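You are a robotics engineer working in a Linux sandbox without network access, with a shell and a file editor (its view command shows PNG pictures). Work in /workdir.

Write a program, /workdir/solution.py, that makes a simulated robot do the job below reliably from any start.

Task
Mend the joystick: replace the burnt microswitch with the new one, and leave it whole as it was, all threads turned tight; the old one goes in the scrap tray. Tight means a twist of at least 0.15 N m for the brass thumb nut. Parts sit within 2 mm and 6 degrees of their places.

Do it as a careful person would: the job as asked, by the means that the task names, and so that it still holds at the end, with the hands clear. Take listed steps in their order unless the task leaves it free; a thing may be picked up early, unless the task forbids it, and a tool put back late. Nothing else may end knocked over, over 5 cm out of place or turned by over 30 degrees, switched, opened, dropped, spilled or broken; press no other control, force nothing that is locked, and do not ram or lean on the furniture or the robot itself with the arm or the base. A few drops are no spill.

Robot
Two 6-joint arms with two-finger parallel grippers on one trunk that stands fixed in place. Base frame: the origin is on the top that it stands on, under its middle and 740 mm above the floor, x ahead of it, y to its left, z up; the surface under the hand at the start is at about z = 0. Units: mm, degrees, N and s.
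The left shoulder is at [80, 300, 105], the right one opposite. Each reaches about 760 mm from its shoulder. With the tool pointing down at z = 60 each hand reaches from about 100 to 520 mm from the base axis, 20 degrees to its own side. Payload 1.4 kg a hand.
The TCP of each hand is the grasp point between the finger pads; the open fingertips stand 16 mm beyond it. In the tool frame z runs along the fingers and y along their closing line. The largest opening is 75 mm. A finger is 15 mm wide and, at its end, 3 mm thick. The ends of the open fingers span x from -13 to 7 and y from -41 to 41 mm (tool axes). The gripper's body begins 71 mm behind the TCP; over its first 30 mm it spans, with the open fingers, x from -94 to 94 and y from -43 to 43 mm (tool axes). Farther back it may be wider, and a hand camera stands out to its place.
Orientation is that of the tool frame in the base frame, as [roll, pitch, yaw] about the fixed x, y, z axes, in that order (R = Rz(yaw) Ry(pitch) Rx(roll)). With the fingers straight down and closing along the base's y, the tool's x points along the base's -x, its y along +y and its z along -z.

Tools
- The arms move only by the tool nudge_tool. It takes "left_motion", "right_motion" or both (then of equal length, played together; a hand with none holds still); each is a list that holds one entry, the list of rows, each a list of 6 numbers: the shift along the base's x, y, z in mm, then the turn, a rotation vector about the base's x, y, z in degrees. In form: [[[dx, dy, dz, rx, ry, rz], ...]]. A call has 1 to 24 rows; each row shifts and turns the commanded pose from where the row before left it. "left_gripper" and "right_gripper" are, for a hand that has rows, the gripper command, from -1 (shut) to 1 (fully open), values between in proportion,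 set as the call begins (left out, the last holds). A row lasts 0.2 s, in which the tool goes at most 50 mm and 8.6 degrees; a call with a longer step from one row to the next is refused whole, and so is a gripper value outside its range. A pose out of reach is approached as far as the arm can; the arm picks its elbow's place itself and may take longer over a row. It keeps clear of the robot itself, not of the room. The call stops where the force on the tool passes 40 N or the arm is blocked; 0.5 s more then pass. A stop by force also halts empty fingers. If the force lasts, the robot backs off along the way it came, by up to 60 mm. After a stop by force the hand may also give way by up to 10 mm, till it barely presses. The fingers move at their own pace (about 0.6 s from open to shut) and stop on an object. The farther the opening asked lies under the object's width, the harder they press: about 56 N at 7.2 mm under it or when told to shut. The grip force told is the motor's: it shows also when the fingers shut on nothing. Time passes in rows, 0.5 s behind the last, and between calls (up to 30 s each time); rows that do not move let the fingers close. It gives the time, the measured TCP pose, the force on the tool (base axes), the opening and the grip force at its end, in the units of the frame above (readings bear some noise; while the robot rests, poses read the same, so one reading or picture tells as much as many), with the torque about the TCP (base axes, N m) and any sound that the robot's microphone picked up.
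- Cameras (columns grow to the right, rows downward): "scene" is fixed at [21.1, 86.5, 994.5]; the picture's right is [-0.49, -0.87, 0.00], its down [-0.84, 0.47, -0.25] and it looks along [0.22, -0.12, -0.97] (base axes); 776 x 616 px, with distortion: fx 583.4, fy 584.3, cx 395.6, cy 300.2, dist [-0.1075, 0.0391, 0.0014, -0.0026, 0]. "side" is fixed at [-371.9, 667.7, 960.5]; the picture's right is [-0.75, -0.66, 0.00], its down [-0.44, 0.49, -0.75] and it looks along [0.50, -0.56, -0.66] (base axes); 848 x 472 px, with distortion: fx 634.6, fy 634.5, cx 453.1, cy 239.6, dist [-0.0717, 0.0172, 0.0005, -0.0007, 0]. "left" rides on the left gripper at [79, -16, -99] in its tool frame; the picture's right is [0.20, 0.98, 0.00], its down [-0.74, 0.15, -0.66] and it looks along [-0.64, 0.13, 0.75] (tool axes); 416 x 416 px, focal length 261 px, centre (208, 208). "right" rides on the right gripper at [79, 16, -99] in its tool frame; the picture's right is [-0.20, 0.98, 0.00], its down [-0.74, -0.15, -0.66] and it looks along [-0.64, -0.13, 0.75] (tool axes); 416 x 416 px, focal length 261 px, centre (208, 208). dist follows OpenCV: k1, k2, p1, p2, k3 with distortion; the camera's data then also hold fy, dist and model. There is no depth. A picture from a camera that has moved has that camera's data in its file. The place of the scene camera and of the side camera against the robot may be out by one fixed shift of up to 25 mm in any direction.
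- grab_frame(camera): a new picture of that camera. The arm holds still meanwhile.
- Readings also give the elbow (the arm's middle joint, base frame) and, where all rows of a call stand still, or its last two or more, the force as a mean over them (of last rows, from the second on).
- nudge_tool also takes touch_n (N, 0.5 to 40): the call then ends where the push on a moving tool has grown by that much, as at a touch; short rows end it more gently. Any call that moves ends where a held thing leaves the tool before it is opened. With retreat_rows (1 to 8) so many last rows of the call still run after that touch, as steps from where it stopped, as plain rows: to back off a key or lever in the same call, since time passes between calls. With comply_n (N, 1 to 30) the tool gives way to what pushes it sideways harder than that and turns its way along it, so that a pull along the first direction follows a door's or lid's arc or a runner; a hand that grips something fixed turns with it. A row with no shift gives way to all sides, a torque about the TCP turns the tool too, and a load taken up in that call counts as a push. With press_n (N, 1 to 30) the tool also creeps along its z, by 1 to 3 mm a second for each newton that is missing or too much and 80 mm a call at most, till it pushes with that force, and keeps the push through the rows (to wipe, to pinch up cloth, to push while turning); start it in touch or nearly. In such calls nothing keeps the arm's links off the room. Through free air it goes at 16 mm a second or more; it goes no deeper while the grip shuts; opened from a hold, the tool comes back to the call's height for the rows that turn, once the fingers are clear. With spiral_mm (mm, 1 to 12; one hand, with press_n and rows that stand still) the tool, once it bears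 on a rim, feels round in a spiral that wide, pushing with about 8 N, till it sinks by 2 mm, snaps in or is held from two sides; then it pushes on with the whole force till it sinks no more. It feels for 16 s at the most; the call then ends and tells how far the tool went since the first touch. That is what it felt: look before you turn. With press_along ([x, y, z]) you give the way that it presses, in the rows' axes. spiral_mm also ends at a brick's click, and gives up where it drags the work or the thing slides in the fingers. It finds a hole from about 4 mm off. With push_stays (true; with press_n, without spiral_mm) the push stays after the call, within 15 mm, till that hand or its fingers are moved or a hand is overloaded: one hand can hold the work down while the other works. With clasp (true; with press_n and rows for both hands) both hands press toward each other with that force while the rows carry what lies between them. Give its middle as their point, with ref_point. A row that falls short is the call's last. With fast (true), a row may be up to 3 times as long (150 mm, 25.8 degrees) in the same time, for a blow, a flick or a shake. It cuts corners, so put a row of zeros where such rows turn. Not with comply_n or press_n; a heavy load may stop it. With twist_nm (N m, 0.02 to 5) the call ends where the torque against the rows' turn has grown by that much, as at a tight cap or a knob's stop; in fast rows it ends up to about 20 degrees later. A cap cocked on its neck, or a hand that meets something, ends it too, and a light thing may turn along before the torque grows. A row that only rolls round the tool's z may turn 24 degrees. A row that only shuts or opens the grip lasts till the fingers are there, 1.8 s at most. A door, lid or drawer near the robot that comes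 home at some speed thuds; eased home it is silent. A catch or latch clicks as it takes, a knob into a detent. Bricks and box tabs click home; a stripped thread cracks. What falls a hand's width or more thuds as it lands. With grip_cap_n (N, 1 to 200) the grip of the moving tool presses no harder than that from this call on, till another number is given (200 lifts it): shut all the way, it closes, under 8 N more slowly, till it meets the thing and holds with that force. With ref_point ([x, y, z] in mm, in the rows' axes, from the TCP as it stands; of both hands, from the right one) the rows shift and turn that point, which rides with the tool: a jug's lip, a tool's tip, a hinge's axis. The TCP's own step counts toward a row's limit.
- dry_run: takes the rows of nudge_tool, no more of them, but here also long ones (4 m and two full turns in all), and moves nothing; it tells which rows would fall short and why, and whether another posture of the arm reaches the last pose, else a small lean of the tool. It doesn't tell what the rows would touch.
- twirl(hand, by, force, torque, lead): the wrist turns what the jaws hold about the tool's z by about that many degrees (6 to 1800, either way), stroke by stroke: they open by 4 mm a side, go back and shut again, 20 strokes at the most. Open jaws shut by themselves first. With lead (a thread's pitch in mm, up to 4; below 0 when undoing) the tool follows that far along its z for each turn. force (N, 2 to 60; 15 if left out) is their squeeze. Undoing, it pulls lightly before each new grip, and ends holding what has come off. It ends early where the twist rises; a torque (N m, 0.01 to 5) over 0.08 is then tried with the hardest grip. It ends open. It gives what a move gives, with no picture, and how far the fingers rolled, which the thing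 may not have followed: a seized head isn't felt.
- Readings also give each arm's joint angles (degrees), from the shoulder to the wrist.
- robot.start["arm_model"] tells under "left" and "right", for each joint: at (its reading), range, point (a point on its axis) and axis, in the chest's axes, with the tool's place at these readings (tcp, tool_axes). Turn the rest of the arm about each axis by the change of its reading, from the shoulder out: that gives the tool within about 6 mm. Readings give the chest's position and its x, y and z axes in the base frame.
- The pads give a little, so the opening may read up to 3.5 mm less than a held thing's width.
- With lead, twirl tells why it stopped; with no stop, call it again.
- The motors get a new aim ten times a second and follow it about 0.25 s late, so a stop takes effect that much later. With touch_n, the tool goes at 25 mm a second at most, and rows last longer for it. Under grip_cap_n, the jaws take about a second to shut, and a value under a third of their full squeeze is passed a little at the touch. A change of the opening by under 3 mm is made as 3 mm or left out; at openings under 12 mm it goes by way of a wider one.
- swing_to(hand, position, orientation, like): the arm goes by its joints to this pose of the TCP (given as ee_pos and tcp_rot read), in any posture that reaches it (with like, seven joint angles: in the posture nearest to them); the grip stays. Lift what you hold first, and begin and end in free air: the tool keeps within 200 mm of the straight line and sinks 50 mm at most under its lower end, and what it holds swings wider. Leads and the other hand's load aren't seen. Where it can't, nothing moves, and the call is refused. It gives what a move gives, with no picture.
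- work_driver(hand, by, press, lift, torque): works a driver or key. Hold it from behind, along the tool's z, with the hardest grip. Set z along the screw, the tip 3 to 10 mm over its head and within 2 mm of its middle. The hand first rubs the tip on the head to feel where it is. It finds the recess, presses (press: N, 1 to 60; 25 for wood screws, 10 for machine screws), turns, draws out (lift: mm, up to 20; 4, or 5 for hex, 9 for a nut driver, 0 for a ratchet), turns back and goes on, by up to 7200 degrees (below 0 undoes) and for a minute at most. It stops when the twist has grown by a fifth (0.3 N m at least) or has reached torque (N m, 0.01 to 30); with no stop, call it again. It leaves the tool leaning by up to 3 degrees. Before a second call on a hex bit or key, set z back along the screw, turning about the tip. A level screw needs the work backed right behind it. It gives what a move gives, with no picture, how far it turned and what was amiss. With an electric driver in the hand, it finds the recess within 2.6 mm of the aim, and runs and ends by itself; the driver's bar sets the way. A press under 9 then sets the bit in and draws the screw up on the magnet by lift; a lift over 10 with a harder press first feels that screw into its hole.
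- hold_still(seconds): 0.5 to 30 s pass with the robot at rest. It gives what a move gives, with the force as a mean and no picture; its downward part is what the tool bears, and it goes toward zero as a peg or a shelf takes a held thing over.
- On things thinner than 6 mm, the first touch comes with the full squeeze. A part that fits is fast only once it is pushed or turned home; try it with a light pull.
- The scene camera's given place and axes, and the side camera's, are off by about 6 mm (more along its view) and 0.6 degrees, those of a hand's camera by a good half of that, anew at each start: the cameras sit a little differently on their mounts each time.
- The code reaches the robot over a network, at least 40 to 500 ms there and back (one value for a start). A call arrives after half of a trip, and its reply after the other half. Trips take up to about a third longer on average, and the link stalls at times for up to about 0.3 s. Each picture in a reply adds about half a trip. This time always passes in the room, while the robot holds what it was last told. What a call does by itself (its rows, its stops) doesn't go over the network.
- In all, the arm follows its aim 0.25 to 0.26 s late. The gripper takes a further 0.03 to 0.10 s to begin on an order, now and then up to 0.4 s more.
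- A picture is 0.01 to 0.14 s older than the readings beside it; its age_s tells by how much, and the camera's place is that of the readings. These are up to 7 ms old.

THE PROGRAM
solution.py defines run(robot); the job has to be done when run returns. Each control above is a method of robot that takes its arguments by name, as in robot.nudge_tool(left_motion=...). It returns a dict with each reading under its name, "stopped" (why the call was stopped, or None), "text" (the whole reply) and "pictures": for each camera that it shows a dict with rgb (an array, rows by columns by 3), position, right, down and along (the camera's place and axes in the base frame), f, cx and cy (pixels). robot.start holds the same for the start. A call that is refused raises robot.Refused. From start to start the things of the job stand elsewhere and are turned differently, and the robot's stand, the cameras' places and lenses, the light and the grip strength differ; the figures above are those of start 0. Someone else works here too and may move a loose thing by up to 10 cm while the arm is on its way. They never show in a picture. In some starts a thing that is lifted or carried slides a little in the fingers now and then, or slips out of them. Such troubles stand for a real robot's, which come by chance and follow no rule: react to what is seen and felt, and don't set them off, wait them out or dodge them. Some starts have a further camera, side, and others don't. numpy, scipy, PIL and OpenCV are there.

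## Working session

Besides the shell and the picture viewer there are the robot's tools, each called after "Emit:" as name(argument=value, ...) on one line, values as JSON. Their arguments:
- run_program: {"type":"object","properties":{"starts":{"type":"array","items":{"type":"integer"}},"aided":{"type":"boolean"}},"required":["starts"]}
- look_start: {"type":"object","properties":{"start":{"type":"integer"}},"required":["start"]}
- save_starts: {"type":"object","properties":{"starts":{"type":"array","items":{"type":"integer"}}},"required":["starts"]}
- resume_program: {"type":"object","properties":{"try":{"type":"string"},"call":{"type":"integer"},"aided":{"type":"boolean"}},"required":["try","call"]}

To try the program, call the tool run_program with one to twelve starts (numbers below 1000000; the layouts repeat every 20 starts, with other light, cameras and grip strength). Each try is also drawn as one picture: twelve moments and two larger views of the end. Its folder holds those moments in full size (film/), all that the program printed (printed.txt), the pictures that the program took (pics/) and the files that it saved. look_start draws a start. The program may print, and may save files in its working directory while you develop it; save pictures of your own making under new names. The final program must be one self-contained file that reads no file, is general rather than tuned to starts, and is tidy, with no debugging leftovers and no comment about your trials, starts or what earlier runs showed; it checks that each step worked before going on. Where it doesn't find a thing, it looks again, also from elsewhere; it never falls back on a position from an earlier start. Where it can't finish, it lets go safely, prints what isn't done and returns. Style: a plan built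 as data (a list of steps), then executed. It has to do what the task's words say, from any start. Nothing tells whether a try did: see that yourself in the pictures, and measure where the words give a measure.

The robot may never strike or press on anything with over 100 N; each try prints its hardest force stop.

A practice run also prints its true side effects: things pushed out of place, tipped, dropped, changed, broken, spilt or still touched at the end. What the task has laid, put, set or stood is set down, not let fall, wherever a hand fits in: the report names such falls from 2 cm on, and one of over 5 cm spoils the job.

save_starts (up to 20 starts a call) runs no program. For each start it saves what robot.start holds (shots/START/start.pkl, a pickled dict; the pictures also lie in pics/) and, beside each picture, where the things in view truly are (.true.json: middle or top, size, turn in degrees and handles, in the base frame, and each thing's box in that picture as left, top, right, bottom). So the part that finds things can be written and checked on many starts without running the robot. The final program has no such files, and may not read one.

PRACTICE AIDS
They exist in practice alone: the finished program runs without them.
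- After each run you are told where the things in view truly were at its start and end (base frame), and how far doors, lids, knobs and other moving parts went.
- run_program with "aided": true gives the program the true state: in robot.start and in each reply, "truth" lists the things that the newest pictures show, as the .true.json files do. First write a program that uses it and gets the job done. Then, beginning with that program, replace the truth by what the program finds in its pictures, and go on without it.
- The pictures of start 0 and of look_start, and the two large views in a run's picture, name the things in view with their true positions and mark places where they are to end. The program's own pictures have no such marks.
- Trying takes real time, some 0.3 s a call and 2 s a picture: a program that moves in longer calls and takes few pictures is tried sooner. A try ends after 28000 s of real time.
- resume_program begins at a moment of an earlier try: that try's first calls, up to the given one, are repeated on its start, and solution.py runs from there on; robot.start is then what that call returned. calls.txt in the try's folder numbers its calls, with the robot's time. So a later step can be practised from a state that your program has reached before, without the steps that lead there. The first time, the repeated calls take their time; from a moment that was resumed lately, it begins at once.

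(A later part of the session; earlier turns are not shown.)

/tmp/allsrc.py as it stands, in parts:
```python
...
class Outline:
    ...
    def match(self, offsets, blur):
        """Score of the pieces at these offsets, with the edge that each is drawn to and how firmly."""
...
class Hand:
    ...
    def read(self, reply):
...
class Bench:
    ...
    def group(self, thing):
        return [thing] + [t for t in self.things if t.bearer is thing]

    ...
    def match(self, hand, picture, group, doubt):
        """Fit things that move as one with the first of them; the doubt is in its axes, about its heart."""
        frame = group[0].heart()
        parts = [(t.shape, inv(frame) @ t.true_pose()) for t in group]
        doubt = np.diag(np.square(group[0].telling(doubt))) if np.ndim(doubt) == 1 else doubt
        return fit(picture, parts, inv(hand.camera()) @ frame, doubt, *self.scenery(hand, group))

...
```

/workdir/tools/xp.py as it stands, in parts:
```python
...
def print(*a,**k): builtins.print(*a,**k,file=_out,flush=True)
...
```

Emit:
run_program(starts=[20,21,22,23,25,26,28,29,32,33,36,39], aided=true)

```text
start 20: the program ran to its end; ended at 743 s after 297 calls; force stops 0; side effects: none; picture: runs/016_start20/film.png
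truly, at the start (base frame, mm): microswitch middle [195.0, 153.0, 15.0], turned 58.0 degrees; microswitch middle [274.0, -10.0, 93.0], turned -90.0 degrees; link board middle [248.0, -10.0, 101.0], turned -90.0 degrees; gate plate middle [248.0, -10.0, 109.0], turned -90.0 degrees; dust guard middle [248.0, -10.0, 118.0], turned -90.0 degrees; brass thumb nut middle [248.0, 35.0, 128.0], turned -90.0 degrees; brass thumb nut middle [248.0, -55.0, 128.0], turned -90.0 degrees; burnt microswitch middle [222.0, -10.0, 93.0], turned 90.0 degrees; scrap tray top [240.0, -225.0, 14.0], turned -90.0 degrees; duster middle [299.0, 435.0, 23.0], its own corners [[287.0, 523.0, 25.0], [280.0, 437.0, 5.0], [260.0, 379.0, 10.0], [378.0, 436.0, 6.0]], 19% lying open; scrap tray middle [240.0, -225.0, 21.0], turned -90.0 degrees; rag tub middle [290.0, 435.0, 20.0], turned -90.0 degrees; joystick leaflet middle [581.0, -85.0, 133.0], turned -87.0 degrees; fuses case middle [667.0, 342.0, 32.0], turned -92.0 degrees; joystick kit board middle [320.0, -10.0, 5.0], turned -90.0 degrees; arcade joystick middle [248.0, -10.0, 70.0], turned -90.0 degrees
truly, at the end (base frame, mm): microswitch middle [195.0, 153.0, 15.0], turned 58.0 degrees; microswitch middle [274.0, -10.0, 93.0], turned -90.0 degrees; link board middle [248.0, -10.0, 101.0], turned -90.0 degrees; gate plate middle [326.0, -129.0, 15.0], turned -180.0 degrees; dust guard middle [325.0, -129.0, 23.0], turned 180.0 degrees; brass thumb nut middle [350.0, 7.0, 17.0], turned -44.0 degrees; brass thumb nut middle [352.0, -56.0, 17.0], turned -17.0 degrees; burnt microswitch middle [222.0, -10.0, 93.0], turned 90.0 degrees; scrap tray top [240.0, -225.0, 14.0], turned -90.0 degrees; duster middle [299.0, 435.0, 23.0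], its own corners [[287.0, 523.0, 25.0], [280.0, 437.0, 5.0], [260.0, 379.0, 10.0], [378.0, 436.0, 6.0]], 19% lying open; rag tub middle [290.0, 435.0, 20.0], turned -90.0 degrees; scrap tray middle [240.0, -225.0, 21.0], turned -90.0 degrees; arcade joystick middle [248.0, -10.0, 70.0], turned -90.0 degrees

start 21: the program ran to its end; ended at 419 s after 201 calls; force stops 0; side effects: none; picture: runs/016_start21/film.png
truly, at the start (base frame, mm): microswitch middle [83.0, 51.0, 5.0], turned 141.0 degrees; microswitch middle [224.0, -60.0, 93.0], turned -90.0 degrees; link board middle [198.0, -60.0, 101.0], turned -90.0 degrees; gate plate middle [198.0, -60.0, 109.0], turned -90.0 degrees; dust guard middle [198.0, -60.0, 118.0], turned -90.0 degrees; brass thumb nut middle [198.0, -15.0, 128.0], turned -90.0 degrees; brass thumb nut middle [198.0, -105.0, 128.0], turned -90.0 degrees; burnt microswitch middle [172.0, -60.0, 93.0], turned 90.0 degrees; scrap tray top [188.0, -186.0, 14.0], turned 4.0 degrees; duster middle [249.0, 385.0, 23.0], its own corners [[237.0, 473.0, 25.0], [230.0, 387.0, 5.0], [210.0, 329.0, 10.0], [328.0, 386.0, 6.0]], 19% lying open; rag tub middle [240.0, 385.0, 20.0], turned -90.0 degrees; fuses case middle [617.0, 292.0, 32.0], turned -92.0 degrees; scrap tray middle [188.0, -186.0, 21.0], turned 4.0 degrees; joystick leaflet middle [564.0, -85.0, 133.0], turned -90.0 degrees; springs case middle [610.0, 460.0, 32.0], turned -87.0 degrees; joystick kit board middle [270.0, -60.0, 5.0], turned -90.0 degrees
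truly, at the end (base frame, mm): microswitch middle [83.0, 51.0, 5.0], turned 141.0 degrees; microswitch middle [197.0, -86.0, 93.0], turned 180.0 degrees; microswitch middle [223.0, -60.0, 93.0], turned -90.0 degrees; microswitch middle [197.0, -34.0, 93.0], turned 0.0 degrees; link board middle [214.0, 85.0, 13.0], turned -180.0 degrees; gate plate middle [214.0, 85.0, 21.0], turned -180.0 degrees; dust guard middle [310.0, -153.0, 14.0], turned -135.0 degrees; brass thumb nut middle [288.0, -64.0, 17.0], turned 57.0 degrees; brass thumb nut middle [299.0, -4.0, 17.0], turned -114.0 degrees; burnt microswitch middle [171.0, -60.0, 93.0], turned 90.0 degrees; scrap tray top [188.0, -186.0, 14.0], turned 4.0 degrees; duster middle [249.0, 385.0, 23.0], its own corners [[237.0, 473.0, 25.0], [230.0, 387.0, 5.0], [210.0, 329.0, 10.0], [328.0, 386.0, 6.0]], 19% lying open; rag tub middle [240.0, 385.0, 20.0], turned -90.0 degrees; scrap tray middle [188.0, -186.0, 21.0], turned 4.0 degrees; arcade joystick middle [198.0, -60.0, 70.0], turned -90.0 degrees; joystick kit board middle [270.0, -60.0, 5.0], turned -90.0 degrees

start 22: the program ran to its end; ended at 819 s after 470 calls; force stops 0; side effects: none; picture: runs/016_start22/film.png
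truly, at the start (base frame, mm): microswitch middle [83.0, 101.0, 5.0], turned -78.0 degrees; microswitch middle [248.0, 116.0, 93.0], turned 0.0 degrees; link board middle [248.0, 90.0, 101.0], turned -90.0 degrees; gate plate middle [248.0, 90.0, 109.0], turned -90.0 degrees; dust guard middle [248.0, 90.0, 118.0], turned -90.0 degrees; brass thumb nut middle [248.0, 135.0, 128.0], turned -90.0 degrees; brass thumb nut middle [248.0, 45.0, 128.0], turned -90.0 degrees; burnt microswitch middle [222.0, 90.0, 93.0], turned 90.0 degrees; scrap tray top [240.0, -125.0, 14.0], turned -90.0 degrees; joystick kit board middle [320.0, 90.0, 5.0], turned -90.0 degrees; scrap tray middle [240.0, -125.0, 21.0], turned -90.0 degrees; arcade joystick middle [248.0, 90.0, 70.0], turned -90.0 degrees; duster middle [299.0, 535.0, 23.0], its own corners [[287.0, 623.0, 25.0], [280.0, 537.0, 5.0], [260.0, 479.0, 10.0], [378.0, 536.0, 6.0]], 19% lying open; rag tub middle [290.0, 535.0, 20.0], turned -90.0 degrees; hinges case middle [657.0, -415.0, 32.0], turned -95.0 degrees; fuses case middle [667.0, 442.0, 32.0], turned -92.0 degrees
truly, at the end (base frame, mm): microswitch middle [222.0, 90.0, 93.0], turned 90.0 degrees; link board middle [248.0, 91.0, 101.0], turned -90.0 degrees; gate plate middle [248.0, 90.0, 109.0], turned -90.0 degrees; dust guard middle [249.0, 91.0, 118.0], turned -90.0 degrees; brass thumb nut middle [348.0, 89.0, 17.0], turned 14.0 degrees; brass thumb nut middle [294.0, -54.0, 22.0], turned -142.0 degrees; burnt microswitch middle [238.0, -129.0, 19.0], turned 31.0 degrees; scrap tray top [238.0, -131.0, 14.0], turned -90.0 degrees; duster middle [299.0, 535.0, 23.0], its own corners [[287.0, 623.0, 25.0], [280.0, 537.0, 5.0], [260.0, 479.0,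 10.0], [378.0, 536.0, 6.0]], 19% lying open; rag tub middle [290.0, 535.0, 20.0], turned -90.0 degrees; scrap tray middle [238.0, -131.0, 21.0], turned -90.0 degrees; arcade joystick middle [248.0, 90.0, 70.0], turned -90.0 degrees; joystick kit board middle [320.0, 90.0, 5.0], turned -90.0 degrees

start 23: the program ran to its end; ended at 462 s after 230 calls; force stops 0; side effects: none; picture: runs/016_start23/film.png
truly, at the start (base frame, mm): microswitch middle [93.0, 33.0, 5.0], turned 76.0 degrees; link board middle [198.0, -10.0, 101.0], turned -90.0 degrees; gate plate middle [198.0, -10.0, 109.0], turned -90.0 degrees; dust guard middle [198.0, -10.0, 118.0], turned -90.0 degrees; brass thumb nut middle [198.0, 35.0, 128.0], turned -90.0 degrees; brass thumb nut middle [198.0, -55.0, 128.0], turned -90.0 degrees; burnt microswitch middle [172.0, -10.0, 93.0], turned 90.0 degrees; scrap tray top [200.0, -151.0, 14.0], turned -71.0 degrees; duster middle [249.0, 435.0, 23.0], its own corners [[237.0, 523.0, 25.0], [230.0, 437.0, 5.0], [210.0, 379.0, 10.0], [328.0, 436.0, 6.0]], 19% lying open; rag tub middle [240.0, 435.0, 20.0], turned -90.0 degrees; fuses case middle [617.0, 342.0, 32.0], turned -92.0 degrees; joystick leaflet middle [530.0, -87.0, 133.0], turned -87.0 degrees; scrap tray middle [200.0, -151.0, 21.0], turned -71.0 degrees; springs case middle [610.0, 510.0, 32.0], turned -87.0 degrees; hinges case middle [607.0, -515.0, 32.0], turned -95.0 degrees; joystick kit board middle [270.0, -10.0, 5.0], turned -90.0 degrees
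truly, at the end (base frame, mm): microswitch middle [93.0, 33.0, 5.0], turned 76.0 degrees; microswitch middle [197.0, -35.0, 93.0], turned 179.0 degrees; microswitch middle [224.0, -10.0, 93.0], turned -92.0 degrees; microswitch middle [199.0, 17.0, 93.0], turned -1.0 degrees; link board middle [215.0, 198.0, 13.0], turned 45.0 degrees; gate plate middle [308.0, -130.0, 15.0], turned -180.0 degrees; dust guard middle [274.0, 109.0, 14.0], turned -44.0 degrees; brass thumb nut middle [298.0, 4.0, 17.0], turned -2.0 degrees; brass thumb nut middle [300.0, -56.0, 17.0], turned -64.0 degrees; burnt microswitch middle [202.0, -154.0, 19.0], turned 139.0 degrees; scrap tray top [203.0, -153.0, 14.0], turned -71.0 degrees; duster middle [249.0, 435.0, 23.0], its own corners [[237.0, 523.0, 25.0], [230.0, 437.0, 5.0], [210.0, 379.0, 10.0], [328.0, 436.0, 6.0]], 19% lying open; rag tub middle [240.0, 435.0, 20.0], turned -90.0 degrees; scrap tray middle [203.0, -153.0, 21.0], turned -71.0 degrees; hinges case middle [607.0, -515.0, 32.0], turned -95.0 degrees; arcade joystick middle [198.0, -9.0, 70.0], turned -91.0 degrees

start 25: the program ran to its end; ended at 765 s after 418 calls; force stops 0; side effects: none; picture: runs/016_start25/film.png
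truly, at the start (base frame, mm): microswitch middle [250.0, 203.0, 15.0], turned -46.0 degrees; link board middle [248.0, 90.0, 101.0], turned -90.0 degrees; gate plate middle [248.0, 90.0, 109.0], turned -90.0 degrees; dust guard middle [248.0, 90.0, 118.0], turned -90.0 degrees; brass thumb nut middle [248.0, 135.0, 128.0], turned -90.0 degrees; brass thumb nut middle [248.0, 45.0, 128.0], turned -90.0 degrees; burnt microswitch middle [222.0, 90.0, 93.0], turned 90.0 degrees; scrap tray top [240.0, -125.0, 14.0], turned -90.0 degrees; joystick kit board middle [320.0, 90.0, 5.0], turned -90.0 degrees; scrap tray middle [240.0, -125.0, 21.0], turned -90.0 degrees; arcade joystick middle [248.0, 90.0, 70.0], turned -90.0 degrees; duster middle [299.0, 535.0, 23.0], its own corners [[287.0, 623.0, 25.0], [280.0, 537.0, 5.0], [260.0, 479.0, 10.0], [378.0, 536.0, 6.0]], 19% lying open; rag tub middle [290.0, 535.0, 20.0], turned -90.0 degrees; hinges case middle [657.0, -415.0, 32.0], turned -95.0 degrees; joystick leaflet middle [605.0, 73.0, 133.0], turned -86.0 degrees; fuses case middle [667.0, 442.0, 32.0], turned -92.0 degrees
truly, at the end (base frame, mm): microswitch middle [223.0, 90.0, 93.0], turned 90.0 degrees; link board middle [248.0, 90.0, 101.0], turned -90.0 degrees; gate plate middle [248.0, 90.0, 109.0], turned -90.0 degrees; dust guard middle [248.0, 90.0, 118.0], turned -90.0 degrees; brass thumb nut middle [248.0, 135.0, 128.0], turned 150.0 degrees; brass thumb nut middle [248.0, 45.0, 128.0], turned 147.0 degrees; burnt microswitch middle [240.0, -126.0, 19.0], turned 29.0 degrees; scrap tray top [240.0, -125.0, 14.0], turned -90.0 degrees; duster middle [299.0, 535.0, 23.0], its own corners [[287.0, 623.0, 25.0], [280.0, 537.0, 5.0], [260.0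, 479.0, 10.0], [378.0, 536.0, 6.0]], 19% lying open; rag tub middle [290.0, 535.0, 20.0], turned -90.0 degrees; scrap tray middle [240.0, -125.0, 21.0], turned -90.0 degrees; arcade joystick middle [248.0, 90.0, 70.0], turned -90.0 degrees; joystick kit board middle [320.0, 90.0, 5.0], turned -90.0 degrees

start 26: the program ran to its end; ended at 808 s after 394 calls; force stops 0; side effects: none; picture: runs/016_start26/film.png
truly, at the start (base frame, mm): microswitch middle [137.0, 99.0, 5.0], turned -165.0 degrees; link board middle [248.0, 90.0, 101.0], turned -90.0 degrees; gate plate middle [248.0, 90.0, 109.0], turned -90.0 degrees; dust guard middle [248.0, 90.0, 118.0], turned -90.0 degrees; brass thumb nut middle [248.0, 135.0, 128.0], turned -90.0 degrees; brass thumb nut middle [248.0, 45.0, 128.0], turned -90.0 degrees; burnt microswitch middle [222.0, 90.0, 93.0], turned 90.0 degrees; scrap tray top [240.0, -125.0, 14.0], turned -90.0 degrees; joystick kit board middle [320.0, 90.0, 5.0], turned -90.0 degrees; scrap tray middle [240.0, -125.0, 21.0], turned -90.0 degrees; arcade joystick middle [248.0, 90.0, 70.0], turned -90.0 degrees; duster middle [299.0, 535.0, 23.0], its own corners [[287.0, 623.0, 25.0], [280.0, 537.0, 5.0], [260.0, 479.0, 10.0], [378.0, 536.0, 6.0]], 19% lying open; rag tub middle [290.0, 535.0, 20.0], turned -90.0 degrees; hinges case middle [657.0, -415.0, 32.0], turned -95.0 degrees; fuses case middle [667.0, 442.0, 32.0], turned -92.0 degrees; joystick leaflet middle [586.0, 22.0, 133.0], turned -96.0 degrees
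truly, at the end (base frame, mm): microswitch middle [223.0, 90.0, 93.0], turned 90.0 degrees; microswitch middle [274.0, 91.0, 93.0], turned -90.0 degrees; link board middle [249.0, 90.0, 101.0], turned -90.0 degrees; gate plate middle [249.0, 90.0, 109.0], turned -90.0 degrees; dust guard middle [248.0, 90.0, 118.0], turned -89.0 degrees; brass thumb nut middle [248.0, 135.0, 128.0], turned 154.0 degrees; brass thumb nut middle [249.0, 45.0, 128.0], turned 122.0 degrees; burnt microswitch middle [239.0, -126.0, 19.0], turned 30.0 degrees; scrap tray top [240.0, -125.0, 14.0], turned -90.0 degrees; duster middle [299.0, 535.0, 23.0], its own corners [[287.0, 623.0, 25.0], [280.0, 537.0, 5.0], [260.0, 479.0, 10.0], [378.0, 536.0, 6.0]], 19% lying open; rag tub middle [290.0, 535.0, 20.0], turned -90.0 degrees; scrap tray middle [240.0, -125.0, 21.0], turned -90.0 degrees; arcade joystick middle [248.0, 90.0, 70.0], turned -90.0 degrees; joystick kit board middle [320.0, 90.0, 5.0], turned -90.0 degrees

start 28: the program ran to its end; ended at 74 s after 31 calls; force stops 0; side effects: none; picture: runs/016_start28/film.png
truly, at the start (base frame, mm): microswitch middle [111.0, 51.0, 5.0], turned -58.0 degrees; microswitch middle [248.0, -34.0, 93.0], turned 0.0 degrees; link board middle [248.0, -60.0, 101.0], turned -90.0 degrees; gate plate middle [248.0, -60.0, 109.0], turned -90.0 degrees; dust guard middle [248.0, -60.0, 118.0], turned -90.0 degrees; brass thumb nut middle [248.0, -15.0, 128.0], turned -90.0 degrees; brass thumb nut middle [248.0, -105.0, 128.0], turned -90.0 degrees; burnt microswitch middle [222.0, -60.0, 93.0], turned 90.0 degrees; scrap tray top [240.0, -275.0, 14.0], turned -90.0 degrees; duster middle [299.0, 385.0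, 23.0], its own corners [[287.0, 473.0, 25.0], [280.0, 387.0, 5.0], [260.0, 329.0, 10.0], [378.0, 386.0, 6.0]], 19% lying open; rag tub middle [290.0, 385.0, 20.0], turned -90.0 degrees; scrap tray middle [240.0, -275.0, 21.0], turned -90.0 degrees; joystick kit board middle [320.0, -60.0, 5.0], turned -90.0 degrees; fuses case middle [667.0, 292.0, 32.0], turned -92.0 degrees; arcade joystick middle [248.0, -60.0, 70.0], turned -90.0 degrees; joystick leaflet middle [587.0, -50.0, 133.0], turned -88.0 degrees
truly, at the end (base frame, mm): microswitch middle [114.0, 144.0, 5.0], turned -58.0 degrees; microswitch middle [248.0, -34.0, 93.0], turned 0.0 degrees; link board middle [248.0, -60.0, 101.0], turned -90.0 degrees; gate plate middle [248.0, -60.0, 109.0], turned -90.0 degrees; dust guard middle [248.0, -60.0, 118.0], turned -90.0 degrees; brass thumb nut middle [248.0, -15.0, 128.0], turned -90.0 degrees; brass thumb nut middle [248.0, -105.0, 128.0], turned -90.0 degrees; burnt microswitch middle [222.0, -60.0, 93.0], turned 90.0 degrees; scrap tray top [240.0, -275.0, 14.0], turned -90.0 degrees; duster middle [299.0, 385.0, 23.0], its own corners [[287.0, 473.0, 25.0], [280.0, 387.0, 5.0], [260.0, 329.0, 10.0], [378.0, 386.0, 6.0]], 19% lying open; rag tub middle [290.0, 385.0, 20.0], turned -90.0 degrees; scrap tray middle [240.0, -275.0, 21.0], turned -90.0 degrees; arcade joystick middle [248.0, -60.0, 70.0], turned -90.0 degrees; joystick kit board middle [320.0, -60.0, 5.0], turned -90.0 degrees

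start 29: the program ran to its end; ended at 793 s after 394 calls; force stops 0; side effects: none; picture: runs/016_start29/film.png
truly, at the start (base frame, mm): microswitch middle [173.0, 158.0, 5.0], turned 97.0 degrees; link board middle [248.0, -10.0, 101.0], turned -90.0 degrees; gate plate middle [248.0, -10.0, 109.0], turned -90.0 degrees; dust guard middle [248.0, -10.0, 118.0], turned -90.0 degrees; brass thumb nut middle [248.0, 35.0, 128.0], turned -90.0 degrees; brass thumb nut middle [248.0, -55.0, 128.0], turned -90.0 degrees; burnt microswitch middle [222.0, -10.0, 93.0], turned 90.0 degrees; scrap tray top [240.0, -225.0, 14.0], turned -90.0 degrees; duster middle [299.0, 435.0, 23.0], its own corners [[287.0, 523.0, 25.0], [280.0, 437.0, 5.0], [260.0, 379.0, 10.0], [378.0, 436.0, 6.0]], 19% lying open; scrap tray middle [240.0, -225.0, 21.0], turned -90.0 degrees; rag tub middle [290.0, 435.0, 20.0], turned -90.0 degrees; fuses case middle [667.0, 342.0, 32.0], turned -92.0 degrees; joystick kit board middle [320.0, -10.0, 5.0], turned -90.0 degrees; arcade joystick middle [248.0, -10.0, 70.0], turned -90.0 degrees; springs case middle [660.0, 510.0, 32.0], turned -87.0 degrees; joystick leaflet middle [615.0, 16.0, 133.0], turned -91.0 degrees
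truly, at the end (base frame, mm): microswitch middle [221.0, -10.0, 93.0], turned 90.0 degrees; link board middle [247.0, -10.0, 101.0], turned -90.0 degrees; gate plate middle [247.0, -10.0, 109.0], turned -90.0 degrees; dust guard middle [248.0, -10.0, 118.0], turned -89.0 degrees; brass thumb nut middle [248.0, 35.0, 128.0], turned 8.0 degrees; brass thumb nut middle [248.0, -55.0, 128.0], turned 87.0 degrees; burnt microswitch middle [230.0, -227.0, 19.0], turned 120.0 degrees; scrap tray top [240.0, -225.0, 14.0], turned -90.0 degrees; duster middle [299.0, 435.0, 23.0], its own corners [[287.0, 523.0, 25.0], [280.0, 437.0, 5.0], [260.0, 379.0, 10.0], [378.0, 436.0, 6.0]], 19% lying open; rag tub middle [290.0, 435.0, 20.0], turned -90.0 degrees; scrap tray middle [240.0, -225.0, 21.0], turned -90.0 degrees; arcade joystick middle [248.0, -10.0, 70.0], turned -90.0 degrees

start 32: the program ran to its end; ended at 999 s after 491 calls; force stops 0; side effects: none; picture: runs/016_start32/film.png
truly, at the start (base frame, mm): microswitch middle [75.0, 133.0, 5.0], turned 110.0 degrees; microswitch middle [198.0, 116.0, 93.0], turned 0.0 degrees; link board middle [198.0, 90.0, 101.0], turned -90.0 degrees; gate plate middle [198.0, 90.0, 109.0], turned -90.0 degrees; dust guard middle [198.0, 90.0, 118.0], turned -90.0 degrees; brass thumb nut middle [198.0, 135.0, 128.0], turned -90.0 degrees; brass thumb nut middle [198.0, 45.0, 128.0], turned -90.0 degrees; burnt microswitch middle [172.0, 90.0, 93.0], turned 90.0 degrees; scrap tray top [190.0, -125.0, 14.0], turned -90.0 degrees; hinges case middle [607.0, -415.0, 32.0], turned -95.0 degrees; joystick kit board middle [270.0, 90.0, 5.0], turned -90.0 degrees; fuses case middle [617.0, 442.0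, 32.0], turned -92.0 degrees; joystick leaflet middle [565.0, 65.0, 133.0], turned -89.0 degrees; scrap tray middle [190.0, -125.0, 21.0], turned -90.0 degrees; arcade joystick middle [198.0, 90.0, 70.0], turned -90.0 degrees; duster middle [249.0, 535.0, 23.0], its own corners [[237.0, 623.0, 25.0], [230.0, 537.0, 5.0], [210.0, 479.0, 10.0], [328.0, 536.0, 6.0]], 19% lying open
truly, at the end (base frame, mm): microswitch middle [166.0, 92.0, 93.0], turned 95.0 degrees; link board middle [191.0, 95.0, 101.0], turned -86.0 degrees; gate plate middle [191.0, 95.0, 109.0], turned -86.0 degrees; dust guard middle [191.0, 94.0, 119.0], turned -86.0 degrees; brass thumb nut middle [187.0, 140.0, 131.0], turned -156.0 degrees; brass thumb nut middle [195.0, 50.0, 129.0], turned -80.0 degrees; burnt microswitch middle [189.0, -124.0, 19.0], turned 15.0 degrees; scrap tray top [190.0, -125.0, 14.0], turned -90.0 degrees; duster middle [249.0, 535.0, 23.0], its own corners [[237.0, 623.0, 25.0], [230.0, 537.0, 5.0], [210.0, 479.0, 10.0], [328.0, 536.0, 6.0]], 19% lying open; rag tub middle [240.0, 535.0, 20.0], turned -90.0 degrees; scrap tray middle [190.0, -125.0, 21.0], turned -90.0 degrees; arcade joystick middle [191.0, 95.0, 70.0], turned -85.0 degrees; joystick kit board middle [270.0, 90.0, 5.0], turned -90.0 degrees; hinges case middle [607.0, -415.0, 32.0], turned -95.0 degrees; fuses case middle [617.0, 442.0, 32.0], turned -92.0 degrees

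start 33: the program ran to its end; ended at 427 s after 234 calls; force stops 0; side effects: none; picture: runs/016_start33/film.png
truly, at the start (base frame, mm): microswitch middle [115.0, -152.0, 5.0], turned -144.0 degrees; link board middle [248.0, -110.0, 101.0], turned -90.0 degrees; gate plate middle [248.0, -110.0, 109.0], turned -90.0 degrees; dust guard middle [248.0, -110.0, 118.0], turned -90.0 degrees; brass thumb nut middle [248.0, -65.0, 128.0], turned -90.0 degrees; brass thumb nut middle [248.0, -155.0, 128.0], turned -90.0 degrees; burnt microswitch middle [222.0, -110.0, 93.0], turned 90.0 degrees; scrap tray top [240.0, -325.0, 14.0], turned -90.0 degrees; duster middle [299.0, 335.0, 23.0], its own corners [[287.0, 423.0, 25.0], [280.0, 337.0, 5.0], [260.0, 279.0, 10.0], [378.0, 336.0, 6.0]], 19% lying open; rag tub middle [290.0, 335.0, 20.0], turned -90.0 degrees; scrap tray middle [240.0, -325.0, 21.0], turned -90.0 degrees; joystick kit board middle [320.0, -110.0, 5.0], turned -90.0 degrees; arcade joystick middle [248.0, -110.0, 70.0], turned -90.0 degrees; joystick leaflet middle [597.0, -92.0, 133.0], turned -96.0 degrees; fuses case middle [667.0, 242.0, 32.0], turned -92.0 degrees; springs case middle [660.0, 410.0, 32.0], turned -87.0 degrees
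truly, at the end (base frame, mm): microswitch middle [115.0, -152.0, 5.0], turned -144.0 degrees; microswitch middle [247.0, -136.0, 93.0], turned 180.0 degrees; microswitch middle [273.0, -110.0, 93.0], turned -90.0 degrees; microswitch middle [247.0, -84.0, 93.0], turned 0.0 degrees; link board middle [381.0, 37.0, 13.0], turned -180.0 degrees; gate plate middle [261.0, 36.0, 15.0], turned -180.0 degrees; dust guard middle [311.0, -233.0, 14.0], turned -180.0 degrees; brass thumb nut middle [347.0, -111.0, 17.0], turned 60.0 degrees; brass thumb nut middle [334.0, -37.0, 17.0], turned 120.0 degrees; burnt microswitch middle [244.0, -327.0, 19.0], turned 81.0 degrees; scrap tray top [240.0, -325.0, 14.0], turned -90.0 degrees; scrap tray middle [240.0, -325.0, 21.0], turned -90.0 degrees; duster middle [299.0, 335.0, 23.0], its own corners [[287.0, 423.0, 25.0], [280.0, 337.0, 5.0], [260.0, 279.0, 10.0], [378.0, 336.0, 6.0]], 19% lying open; rag tub middle [290.0, 335.0, 20.0], turned -90.0 degrees; arcade joystick middle [248.0, -110.0, 70.0], turned -90.0 degrees; joystick kit board middle [320.0, -110.0, 5.0], turned -90.0 degrees

start 36: the program ran to its end; ended at 786 s after 418 calls; force stops 0; side effects: none; picture: runs/016_start36/film.png
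truly, at the start (base frame, mm): microswitch middle [309.0, 191.0, 15.0], turned -108.0 degrees; microswitch middle [248.0, 16.0, 93.0], turned 0.0 degrees; link board middle [248.0, -10.0, 101.0], turned -90.0 degrees; gate plate middle [248.0, -10.0, 109.0], turned -90.0 degrees; dust guard middle [248.0, -10.0, 118.0], turned -90.0 degrees; brass thumb nut middle [248.0, 35.0, 128.0], turned -90.0 degrees; brass thumb nut middle [248.0, -55.0, 128.0], turned -90.0 degrees; burnt microswitch middle [222.0, -10.0, 93.0], turned 90.0 degrees; scrap tray top [240.0, -225.0, 14.0], turned -90.0 degrees; duster middle [299.0, 435.0, 23.0], its own corners [[287.0, 523.0, 25.0], [280.0, 437.0, 5.0], [260.0, 379.0, 10.0], [378.0, 436.0, 6.0]], 19% lying open; scrap tray middle [240.0, -225.0, 21.0], turned -90.0 degrees; rag tub middle [290.0, 435.0, 20.0], turned -90.0 degrees; fuses case middle [667.0, 342.0, 32.0], turned -92.0 degrees; joystick kit board middle [320.0, -10.0, 5.0], turned -90.0 degrees; joystick leaflet middle [583.0, -30.0, 133.0], turned -87.0 degrees; arcade joystick middle [248.0, -10.0, 70.0], turned -90.0 degrees
truly, at the end (base frame, mm): microswitch middle [222.0, -10.0, 93.0], turned 90.0 degrees; link board middle [248.0, -11.0, 101.0], turned -90.0 degrees; gate plate middle [248.0, -11.0, 109.0], turned -90.0 degrees; dust guard middle [248.0, -11.0, 117.0], turned -90.0 degrees; brass thumb nut middle [248.0, 35.0, 128.0], turned 110.0 degrees; brass thumb nut middle [248.0, -55.0, 128.0], turned 107.0 degrees; burnt microswitch middle [242.0, -224.0, 19.0], turned 120.0 degrees; scrap tray top [240.0, -225.0, 14.0], turned -90.0 degrees; duster middle [299.0, 435.0, 23.0], its own corners [[287.0, 523.0, 25.0], [280.0, 437.0, 5.0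], [260.0, 379.0, 10.0], [378.0, 436.0, 6.0]], 19% lying open; rag tub middle [290.0, 435.0, 20.0], turned -90.0 degrees; scrap tray middle [240.0, -225.0, 21.0], turned -90.0 degrees; arcade joystick middle [248.0, -10.0, 70.0], turned -90.0 degrees

start 39: the program ran to its end; ended at 742 s after 336 calls; force stops 0; side effects: none; picture: runs/016_start39/film.png
truly, at the start (base frame, mm): microswitch middle [266.0, 129.0, 15.0], turned 174.0 degrees; microswitch middle [274.0, -60.0, 93.0], turned -90.0 degrees; link board middle [248.0, -60.0, 101.0], turned -90.0 degrees; gate plate middle [248.0, -60.0, 109.0], turned -90.0 degrees; dust guard middle [248.0, -60.0, 118.0], turned -90.0 degrees; brass thumb nut middle [248.0, -15.0, 128.0], turned -90.0 degrees; brass thumb nut middle [248.0, -105.0, 128.0], turned -90.0 degrees; burnt microswitch middle [222.0, -60.0, 93.0], turned 90.0 degrees; scrap tray top [240.0, -275.0, 14.0], turned -90.0 degrees; duster middle [299.0, 385.0, 23.0], its own corners [[287.0, 473.0, 25.0], [280.0, 387.0, 5.0], [260.0, 329.0, 10.0], [378.0, 386.0, 6.0]], 19% lying open; rag tub middle [290.0, 385.0, 20.0], turned -90.0 degrees; scrap tray middle [240.0, -275.0, 21.0], turned -90.0 degrees; joystick leaflet middle [601.0, -136.0, 133.0], turned -94.0 degrees; joystick kit board middle [320.0, -60.0, 5.0], turned -90.0 degrees; fuses case middle [667.0, 292.0, 32.0], turned -92.0 degrees; arcade joystick middle [248.0, -60.0, 70.0], turned -90.0 degrees
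truly, at the end (base frame, mm): microswitch middle [266.0, 129.0, 15.0], turned 174.0 degrees; microswitch middle [247.0, -86.0, 93.0], turned 180.0 degrees; microswitch middle [273.0, -60.0, 93.0], turned -90.0 degrees; microswitch middle [247.0, -34.0, 93.0], turned 0.0 degrees; link board middle [353.0, -254.0, 13.0], turned -135.0 degrees; gate plate middle [335.0, 61.0, 15.0], turned 180.0 degrees; dust guard middle [324.0, -178.0, 14.0], turned -135.0 degrees; brass thumb nut middle [350.0, -75.0, 17.0], turned 58.0 degrees; brass thumb nut middle [347.0, -13.0, 17.0], turned 108.0 degrees; burnt microswitch middle [243.0, -288.0, 28.0], turned 111.0 degrees; scrap tray top [240.0, -275.0, 14.0], turned -90.0 degrees; duster middle [302.0, 385.0, 23.0], its own corners [[292.0, 473.0, 23.0], [280.0, 387.0, 5.0], [260.0, 324.0, 7.0], [377.0, 401.0, 10.0]], 20% lying open; rag tub middle [290.0, 385.0, 20.0], turned -90.0 degrees; scrap tray middle [240.0, -275.0, 21.0], turned -90.0 degrees; arcade joystick middle [248.0, -60.0, 70.0], turned -90.0 degrees; joystick kit board middle [320.0, -60.0, 5.0], turned -90.0 degrees
```

```bash
cd /workdir && cat > tools/rep.py <<'E'
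import sys,glob,re
for d in sorted(glob.glob(f'/workdir/runs/{sys.argv[1]}_start*'),key=lambda d:int(d.split('start')[-1])):
    L=open(d+'/dev.txt').read().split('\n'); step=''; out=[]; n=''; last=None
    for l in L:
        m=re.search(r'#(\d+)',l); n=m.group(1) if m else n
        if l.startswith('STEP'): step=' '.join(l.split()[1:3]).replace(' None','')
        elif l.startswith(('Trouble','CRASH')):
            t=l[9:-1].replace('the ','') if l[0]=='T' else 'CRASH'
            if (step,t)==last: out[-1]+=','+n
            else: out.append(f'[{step}] {t} #{n}')
            last=(step,t)
        elif l.startswith('Not done'): out.append('FAILED')
        elif l.startswith('END'): out.append(' '.join(l.split()[1:3]))
    print(d.split('start')[-1]+':','; '.join(out),'| misses',sum('SINK False 3' in l for l in L))
E
python3 tools/rep.py 016
```

```text
20: [park gate] joystick is not where it was #136; [park gate] joystick is nowhere to be seen #176,216,256,296; FAILED; 743.2 297 | misses 0
21: [park link] joystick is not where it was #147; [park link] no clear way for left arm #186,198,200,200; FAILED; 419.4 201 | misses 0
22: [unscrew right] fingers have no hold on right nut #91; [unscrew right] right nut is not on its stud #96; [unscrew right] right nut is nowhere to be seen #169; [mount link] link board slipped out of fingers #317; [mount link] link board is not where it was #325; [screw_on right] fingers have no hold on right nut #424; [screw_on right] right nut is not on its stud #428; [screw_on right] right nut is not where it was #437,446,469; FAILED; 819.3 470 | misses 1
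23: [mount new] left arm was stopped on its way #195; [mount new] fingers missed new switch #208,223; [mount new] left arm was stopped on its way #227,229; FAILED; 461.9 230 | misses 0
25: 765.3 418 | misses 3
26: 807.9 394 | misses 1
28: [unscrew left] no hand reaches left nut #30,30,30,30,30; FAILED; 73.7 31 | misses 0
29: 792.6 394 | misses 1
32: [park dust] dust guard slipped out of fingers #110; [mount gate] gate plate slipped out of fingers #242; [screw_on left] fingers have no hold on left nut #384,407,420; [review] left nut is not down on guard #482,484,486,488,490; FAILED; 998.9 491 | misses 1
33: [mount new] fingers missed new switch #176,190,204,218,232; FAILED; 427.0 234 | misses 0
36: 786.1 418 | misses 0
39: [scrap burnt] burnt switch is not where it was #180; [scrap burnt] burnt switch is nowhere to be seen #224,254,297; [scrap burnt] no clear way for left arm #336; FAILED; 742.3 336 | misses 0
```

```bash
cd /workdir && cat > tools/seg.sh <<'E'
#!/bin/bash
# seg.sh RUN from to  : log lines between call numbers
awk -v a=$2 -v b=$3 '{ if (match($0,/#[0-9]+/)) n=substr($0,RSTART+1,RLENGTH-1)+0; if (n>=a && n<=b) print }' /workdir/runs/$1/dev.txt | sed -E 's/ +/ /g; s/\[ /[/g; s/ \]/]/g; s/ miss//; s/ t [0-9.]+$//; s/array//g' | cut -c1-${4:-170}
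E
chmod +x tools/seg.sh; tools/seg.sh 016_start20 113 136; tools/seg.sh 016_start21 128 141
```

```text
 pick #113 [-0.15 0.33 -1.6 -0.01 -0.02 -0.04] F [1.2 0.6 0.3] w 70.1 0.0
 fit #114 sight joystick 0.71 189 [0.3 -0.37 -0.13 0.05 0.18 -0.15]
 trim #115 [-1.27 -0.57 1.12 -0.09 0.18 0.12] F [-1.1 -0.7 -0.4] w 70.1 0.0
 trim #116 [0.67 0.1 -0.54 -0.16 -0.21 -0.17] F [0.4 0.4 1.1] w 70.1 0.0
 trim #117 [-0.4 -0.19 -0.72 -0.13 0.14 -0.15] F [0.9 1.1 0.8] w 70.1 0.1
 jaws #118 52.5 55.4 22.7 [0.1 0.8 0.]
 pick #119 [0.24 -0.52 -1.53 0.22 -0.11 -0.01] F [-0.8 -0.7 -1.4] w 55.4 22.3
 fit #120 watch_held dust guard 0.84 106 [0.11 -0.73 0.22 -0.36 -0.01 0.14]
 fit #120 watch_held dust guard 0.84 107 [0.01 -1.12 0.63 -0.6 0.14 0.14]
== set_down dust guard #120 (([326.1, -129. , 10.]), -90)
 go #121 right [324. -129. 45.] 0 [-1.08 -0.64 2.5 -0.03 0.47 0.23]
 fit #122 watch_held dust guard 0.83 105 [-0.08 -0.39 0.37 -0.27 -0.05 0.]
 fit #122 watch_held dust guard 0.83 105 [-0.16 -0.72 0.72 -0.48 0.06 0.01]
 lower #123 [-0.39 -0.1 5.84 -0.14 0.57 0.18] F [0.7 -0.5 6.7] w 55.4 22.7
 sink #124 [-0.88 -0.08 10.93 0.27 -0.34 0.08] F [0.4 -0.3 14.3] w 55.4 22.3
 SINK False 1.5
 release #125 [-0.12 0.09 0.2 -0.17 -0.06 -0.04] F [-0.4 -1.4 2.] w 55.4 23.1
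 jaws #126 70.4 70.3 0.0 [-0.4 -0.4 -0.2]
 release #127 [-0.93 0.54 -0.36 -0.06 0.16 0.16] F [0.3 -0.2 -0.6] w 70.3 0.1
 fit #128 sight dust guard 0.82 114 [-0.05 0.23 10.06 0.01 -0.18 -0.17]
STEP park gate plate #128 t None
== park gate plate #128
== pick gate plate #128 left (([-0. , 2.5, 17.9]), 90)
 go #129 right [210. -430. 190.] 40 [1.29 -0.02 5.43 -4.76 -4.41 -1.45]
 go #130 left [250. -4. 143.] -89 [0.31 2.79 3.64 -0.57 -0.41 0.21]
 fit #131 sight joystick 0.46 93 [-2.69 -4.43 -0.15 -0.39 0.11 -0.2]
 trim #132 [-2.99 1.93 2.53 -0.14 -0.13 0.31] F [1.2 -0.2 0.1] w 70.3 0.1
 trim #133 [-1.04 -0.74 -0.3 0.02 0.03 0.06] F [-1.5 0.4 0.] w 70.3 0.0
 pick #134 [-1.36 0.91 -0.9 0.23 0.25 -0.16] F [-0.1 -1.6 0.3] w 70.3 0.2
 fit #135 sight joystick 0.41 85 BAD
 fit #136 sight joystick 0.42 85 BAD
Trouble: the joystick is not where it was.
== park gate plate #136
== close_look joystick #136 (([248.4, -8.5, 9.3]), 0)
 trim #128 [0.67 0.84 -0.43 0.09 -0.03 0.12] F [0.9 0.3 0.4] w 70.2 0.1
 pick #129 [0.55 1.34 2.21 0.41 -0.18 0.13] F [0.7 0.9 0.5] w 70.2 0.1
 fit #130 sight joystick 0.58 122 [-0.1 -0.18 -0.37 0.12 0.09 0.11]
 trim #131 [-0.54 0.87 0.1 0.25 0.18 0.46] F [0. -0.3 0.3] w 70.2 0.0
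 trim #132 [-0.37 -0.57 -1.1 -0.13 0.02 0.04] F [1.1 1.3 0.4] w 70.2 0.2
 trim #133 [-0.32 -0.16 -2.59 -0.57 0.26 0.04] F [-1.2 -2. -0.4] w 70.2 0.0
 jaws #134 52.5 55.4 23.9 [0.9 -1.1 0.4]
 pick #135 [0.78 1.13 -0.89 -0.05 0.02 0.12] F [-0.4 -1. -0.9] w 55.4 23.4
 fit #136 watch_held gate plate 0.76 66 [0.02 -0.24 0.29 -0.3 0.16 -0.21]
 fit #136 watch_held gate plate 0.76 66 [-0.03 -0.54 0.69 -0.57 0.4 -0.22]
== set_down gate plate #136 (([211.8, 85.9, 10.]), -90)
 go #137 right [209. 86. 43.] 0 [2.98 -2.57 -1.44 -0.16 0.53 -0.13]
 fit #138 watch_held gate plate 0.79 68 [-0.05 -0.29 0.32 -0.31 0.07 -0.04]
 fit #138 watch_held gate plate 0.79 69 [-0.11 -0.53 0.65 -0.52 0.24 -0.03]
 lower #139 [-0.23 -0.26 3.34 0.12 0.21 0.19] F [0.2 -0.5 3.1] w 55.4 23.7
 sink #140 [-0.53 -0.37 8.52 0.35 0.12 0.14] F [1.1 0.7 6.2] w 55.4 23.4
 SINK False 1.5
 release #141 [0.03 0.12 0.17 -0.32 -0.12 0.04] F [-0.2 -2.3 0.] w 55.4 23.6
```

```bash
cd /workdir && tools/seg.sh 016_start22 84 100 190; echo; tools/seg.sh 016_start22 412 440 190 | grep -v "fit.*watch_held"
```

```text
 comes_off #84 [0.91 -0.88 -2.41 0.31 0.18 -0.] F [-0.3 0.6 -1.2] w 23.2 14.8
 comes_off #85 [0.73 -0.32 0.32 -0.12 -0.22 0.04] F [0.9 -1.5 0.] w 23.2 14.3
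 stroke #86 67 -173 () {} [1.48 0.56 0.04 0.08 -0.15 0.4] F [-0.2 -0.2 -0.2] M 0.02 w 40.2 0.1 h 6.40
 fit #87 sight joystick 0.66 191 [0.1 -0.18 0.03 0.11 0.06 0.02]
 stroke #88 -173 67 (3,) {} [-1.3 -0.1 1.57 -0.08 0.01 -0.49] F [-0.2 -0.6 -1.1] M -0.05 w 23.0 14.5 h 6.40
 comes_off #89 [0.74 0.4 -2.49 0.25 0.32 -0.1] F [-0.7 0.6 -0.5] w 23.0 14.5
 comes_off #90 [0.79 0.1 1.12 -0.33 -0.32 -0.14] F [1.5 -1. 0.6] w 23.0 14.7
 stroke #91 67 -173 () {} [1.39 0.83 0.93 -0.05 0.05 0.01] F [-0.3 0.8 -0.4] M 0.04 w 40.0 0.1 h 6.40
Trouble: the fingers have no hold on the right nut.
 recover #93 [0.46 -0.44 -2.89 -0.22 -0.2 -0.24] F [-0.5 0. -1.] w 21.1 0.0
== unscrew right nut #93
 go #95 left [251. 45. 165.] -173 [0.75 1.14 -0. 0.42 0.1 0.6]
 fit #96 sight joystick 0.69 200 [-0.74 -0.8 -0.08 0.15 0.1 -0.2]
 fit #96 gauge right nut 0.05 0 BAD
Trouble: the right nut is not on its stud.
== unscrew right nut #96
== park right nut #96
== close_look right nut #96 (([250.6, 44.6, 128.]), 0)
 go #97 left [264. 27. 185.] -53 [-0.94 -2.55 -1.62 -0.1 0.06 -0.92]
 spot #98 close_look left right nut [('0.32', 273, -73, 10, 0, '0.46')]
 go #99 left [210. 430. 190.] -40 [-1.25 0.17 -0.64 3.75 -2.38 0.33]
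 go #100 right [263. -53. 67.] -243 [-3.33 1.7 0.67 0.14 0.23 -0.46]

 pick #412 [0.41 -1.63 1.65 -0.5 -0.05 0.02] F [-0.5 0.7 -1.4] w 25.7 30.6
 go #415 left [250. 44. 157.] 67 [0.07 1.58 -2.14 0.01 -0.44 -0.14]
 fit #416 sight joystick 0.69 162 [-0.66 0.11 -0.36 -0.76 0.19 0.02]
 trim #417 [-1.22 1.26 -1.1 0.11 -0.38 -0.04] F [0.6 -0.5 0.] w 25.7 30.8
 trim #418 [-0.36 1.28 -1.49 0.08 -0.4 -0.05] F [-1.5 0.6 -0.8] w 25.7 30.5
 start_nut #419 [-1.05 0.86 5.74 -0.68 -0.12 -0.01] F [-0.7 0.1 6.1] w 25.7 30.9
 stroke #420 67 -173 (3,) {'press': 3} [0.09 2.92 0.32 -0.61 -0.53 -0.05] F [0.8 -1.4 2.2] M 0.0 w 25.7 30.5 h 5.73
 comes_off #421 [-2.35 -2.33 -2.3 -0.03 0.06 -0.37] F [-0.2 1.4 -1.1] w 25.7 30.0
 comes_off #422 [-0.83 -0.63 0.56 -0.49 -0.42 -0.1] F [0.6 -1.8 1.1] w 25.7 30.3
 stroke #423 -173 67 () {} [-1.42 -0.45 -0.48 -0.12 -0.12 -0.37] F [0.8 0.3 0.4] M -0.04 w 39.7 0.1 h 5.73
 fit #424 sight joystick 0.66 162 [-1.42 -0.88 0.1 -0.42 0.18 -0.19]
Trouble: the fingers have no hold on the right nut.
 recover #426 [1.33 -2.35 -0.64 0.08 -0.03 -0.11] F [-0.7 0.5 -0.1] w 20.5 0.1
== screw_on right nut #426
 go #427 left [250. 44. 164.] -173 [-0.26 -2.06 2.77 -0.57 -0.32 0.03]
 fit #428 sight joystick 0.72 234 [0.64 -0.29 -0.04 -0.14 0.24 0.03]
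 fit #428 gauge right nut 0.03 0 BAD
Trouble: the right nut is not on its stud.
== screw_on right nut #428
== start_nut right nut #428 left
== close_look right nut #428 (([249.8, 44.1, 127.3]), 1)
 go #429 left [263. 26. 184.] -53 [1.36 -3.27 -2.84 -0.03 0.55 0.02]
 spot #430 close_look left right nut [('0.56', 298, -55, 10, 0, '0.79')]
 go #431 left [210. 430. 190.] -40 [-4.09 -1.93 -1.13 2.87 -2.31 0.55]
 go #432 right [288. -35. 67.] -244 [1.95 -2.9 1.44 -0.06 0.29 -0.33]
 spot #433 close_look right right nut [('0.52', 296, -60, 10, 0, '0.70')]
== pick right nut #433 left (([0. , 0. , 18.6]), 60)
 go #434 right [210. -430. 190.] 40 [1.32 -0.36 -2.01 -2.72 -1.85 -0.3]
 go #435 left [296. -58. 53.] -120 [-1.22 -3.72 1.58 -0.6 -0.3 0.13]
 fit #436 sight right nut 0.39 6 BAD
 fit #437 sight right nut 0.40 6 BAD
Trouble: the right nut is not where it was.
== screw_on right nut #437
== start_nut right nut #437 left
== close_look right nut #437 (([295.7, -58.3, 10.1]), 0)
 go #438 left [210. 430. 190.] -40 [-0.89 -1.24 -2.31 3.19 -2.12 0.85]
 go #439 right [311. -42. 67.] 46 [1.75 -1.42 -0.09 0.49 0.33 -0.64]
 spot #440 close_look right right nut []
```

```bash
cd /workdir && for d in runs/016_start*; do grep "comes_off #\|== unscrew\|== screw_on" $d/dev.txt | sed -E 's/\[ +/[/g; s/ +\]/]/g' | awk '/==/{printf " |%s", substr($2,1,1); next} {printf " %.1f/%.0f", $6, substr($13,1,length($13)-1)}'; echo; done
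```

```text
 |u 1.2/-1 2.8/0 |u -0.7/-2 -0.4/-0
 |u -4.0/-3 0.6/-5 -3.1/-4 0.7/0 -2.6/0 1.4/-0 -0.3/0 -1.3/-1 |u -1.4/-1 -0.3/-1
 |u -0.1/-2 -1.3/-0 |u -2.4/-1 0.3/0 -2.5/-0 1.1/1 |u |u |u |s -2.3/-1 0.6/1 |s |s |s |s
 |u -1.0/-1 -0.1/-0 |u -2.5/-0 0.8/4 -1.2/-1 -2.2/-2
 |u -0.0/-0 0.0/-2 |u -1.3/-1 0.1/-1 |s -5.4/-3 -1.4/-0 |s -5.5/-6 -1.6/-2
 |u -1.5/-1 -1.4/-2 |u -1.3/-2 -1.3/-1 |s -6.0/-7 -1.9/-1 |s -4.7/-7 -0.9/-1
 |u |u |u |u |u
 |u -2.6/-0 1.4/-2 1.0/-1 -1.0/-2 |u -0.8/-1 -0.7/-0 |s -4.5/-4 -0.2/-1 |s -5.0/-4 -1.0/-0
 |u -0.3/-2 0.2/0 |u -0.8/-2 -0.9/-1 |s -5.7/-4 -1.7/0 |s -3.4/-4 0.6/1 |s |s |s
 |u -1.8/-1 -1.4/-1 |u -0.8/-2 0.4/-1
 |u -0.8/-1 -2.3/-1 |u -1.1/-1 -0.8/-1 |s -3.6/-4 -0.3/4 |s -4.5/-4 -0.1/1
 |u -1.9/-0 -0.0/-2 |u 1.2/-0 1.1/-1
```

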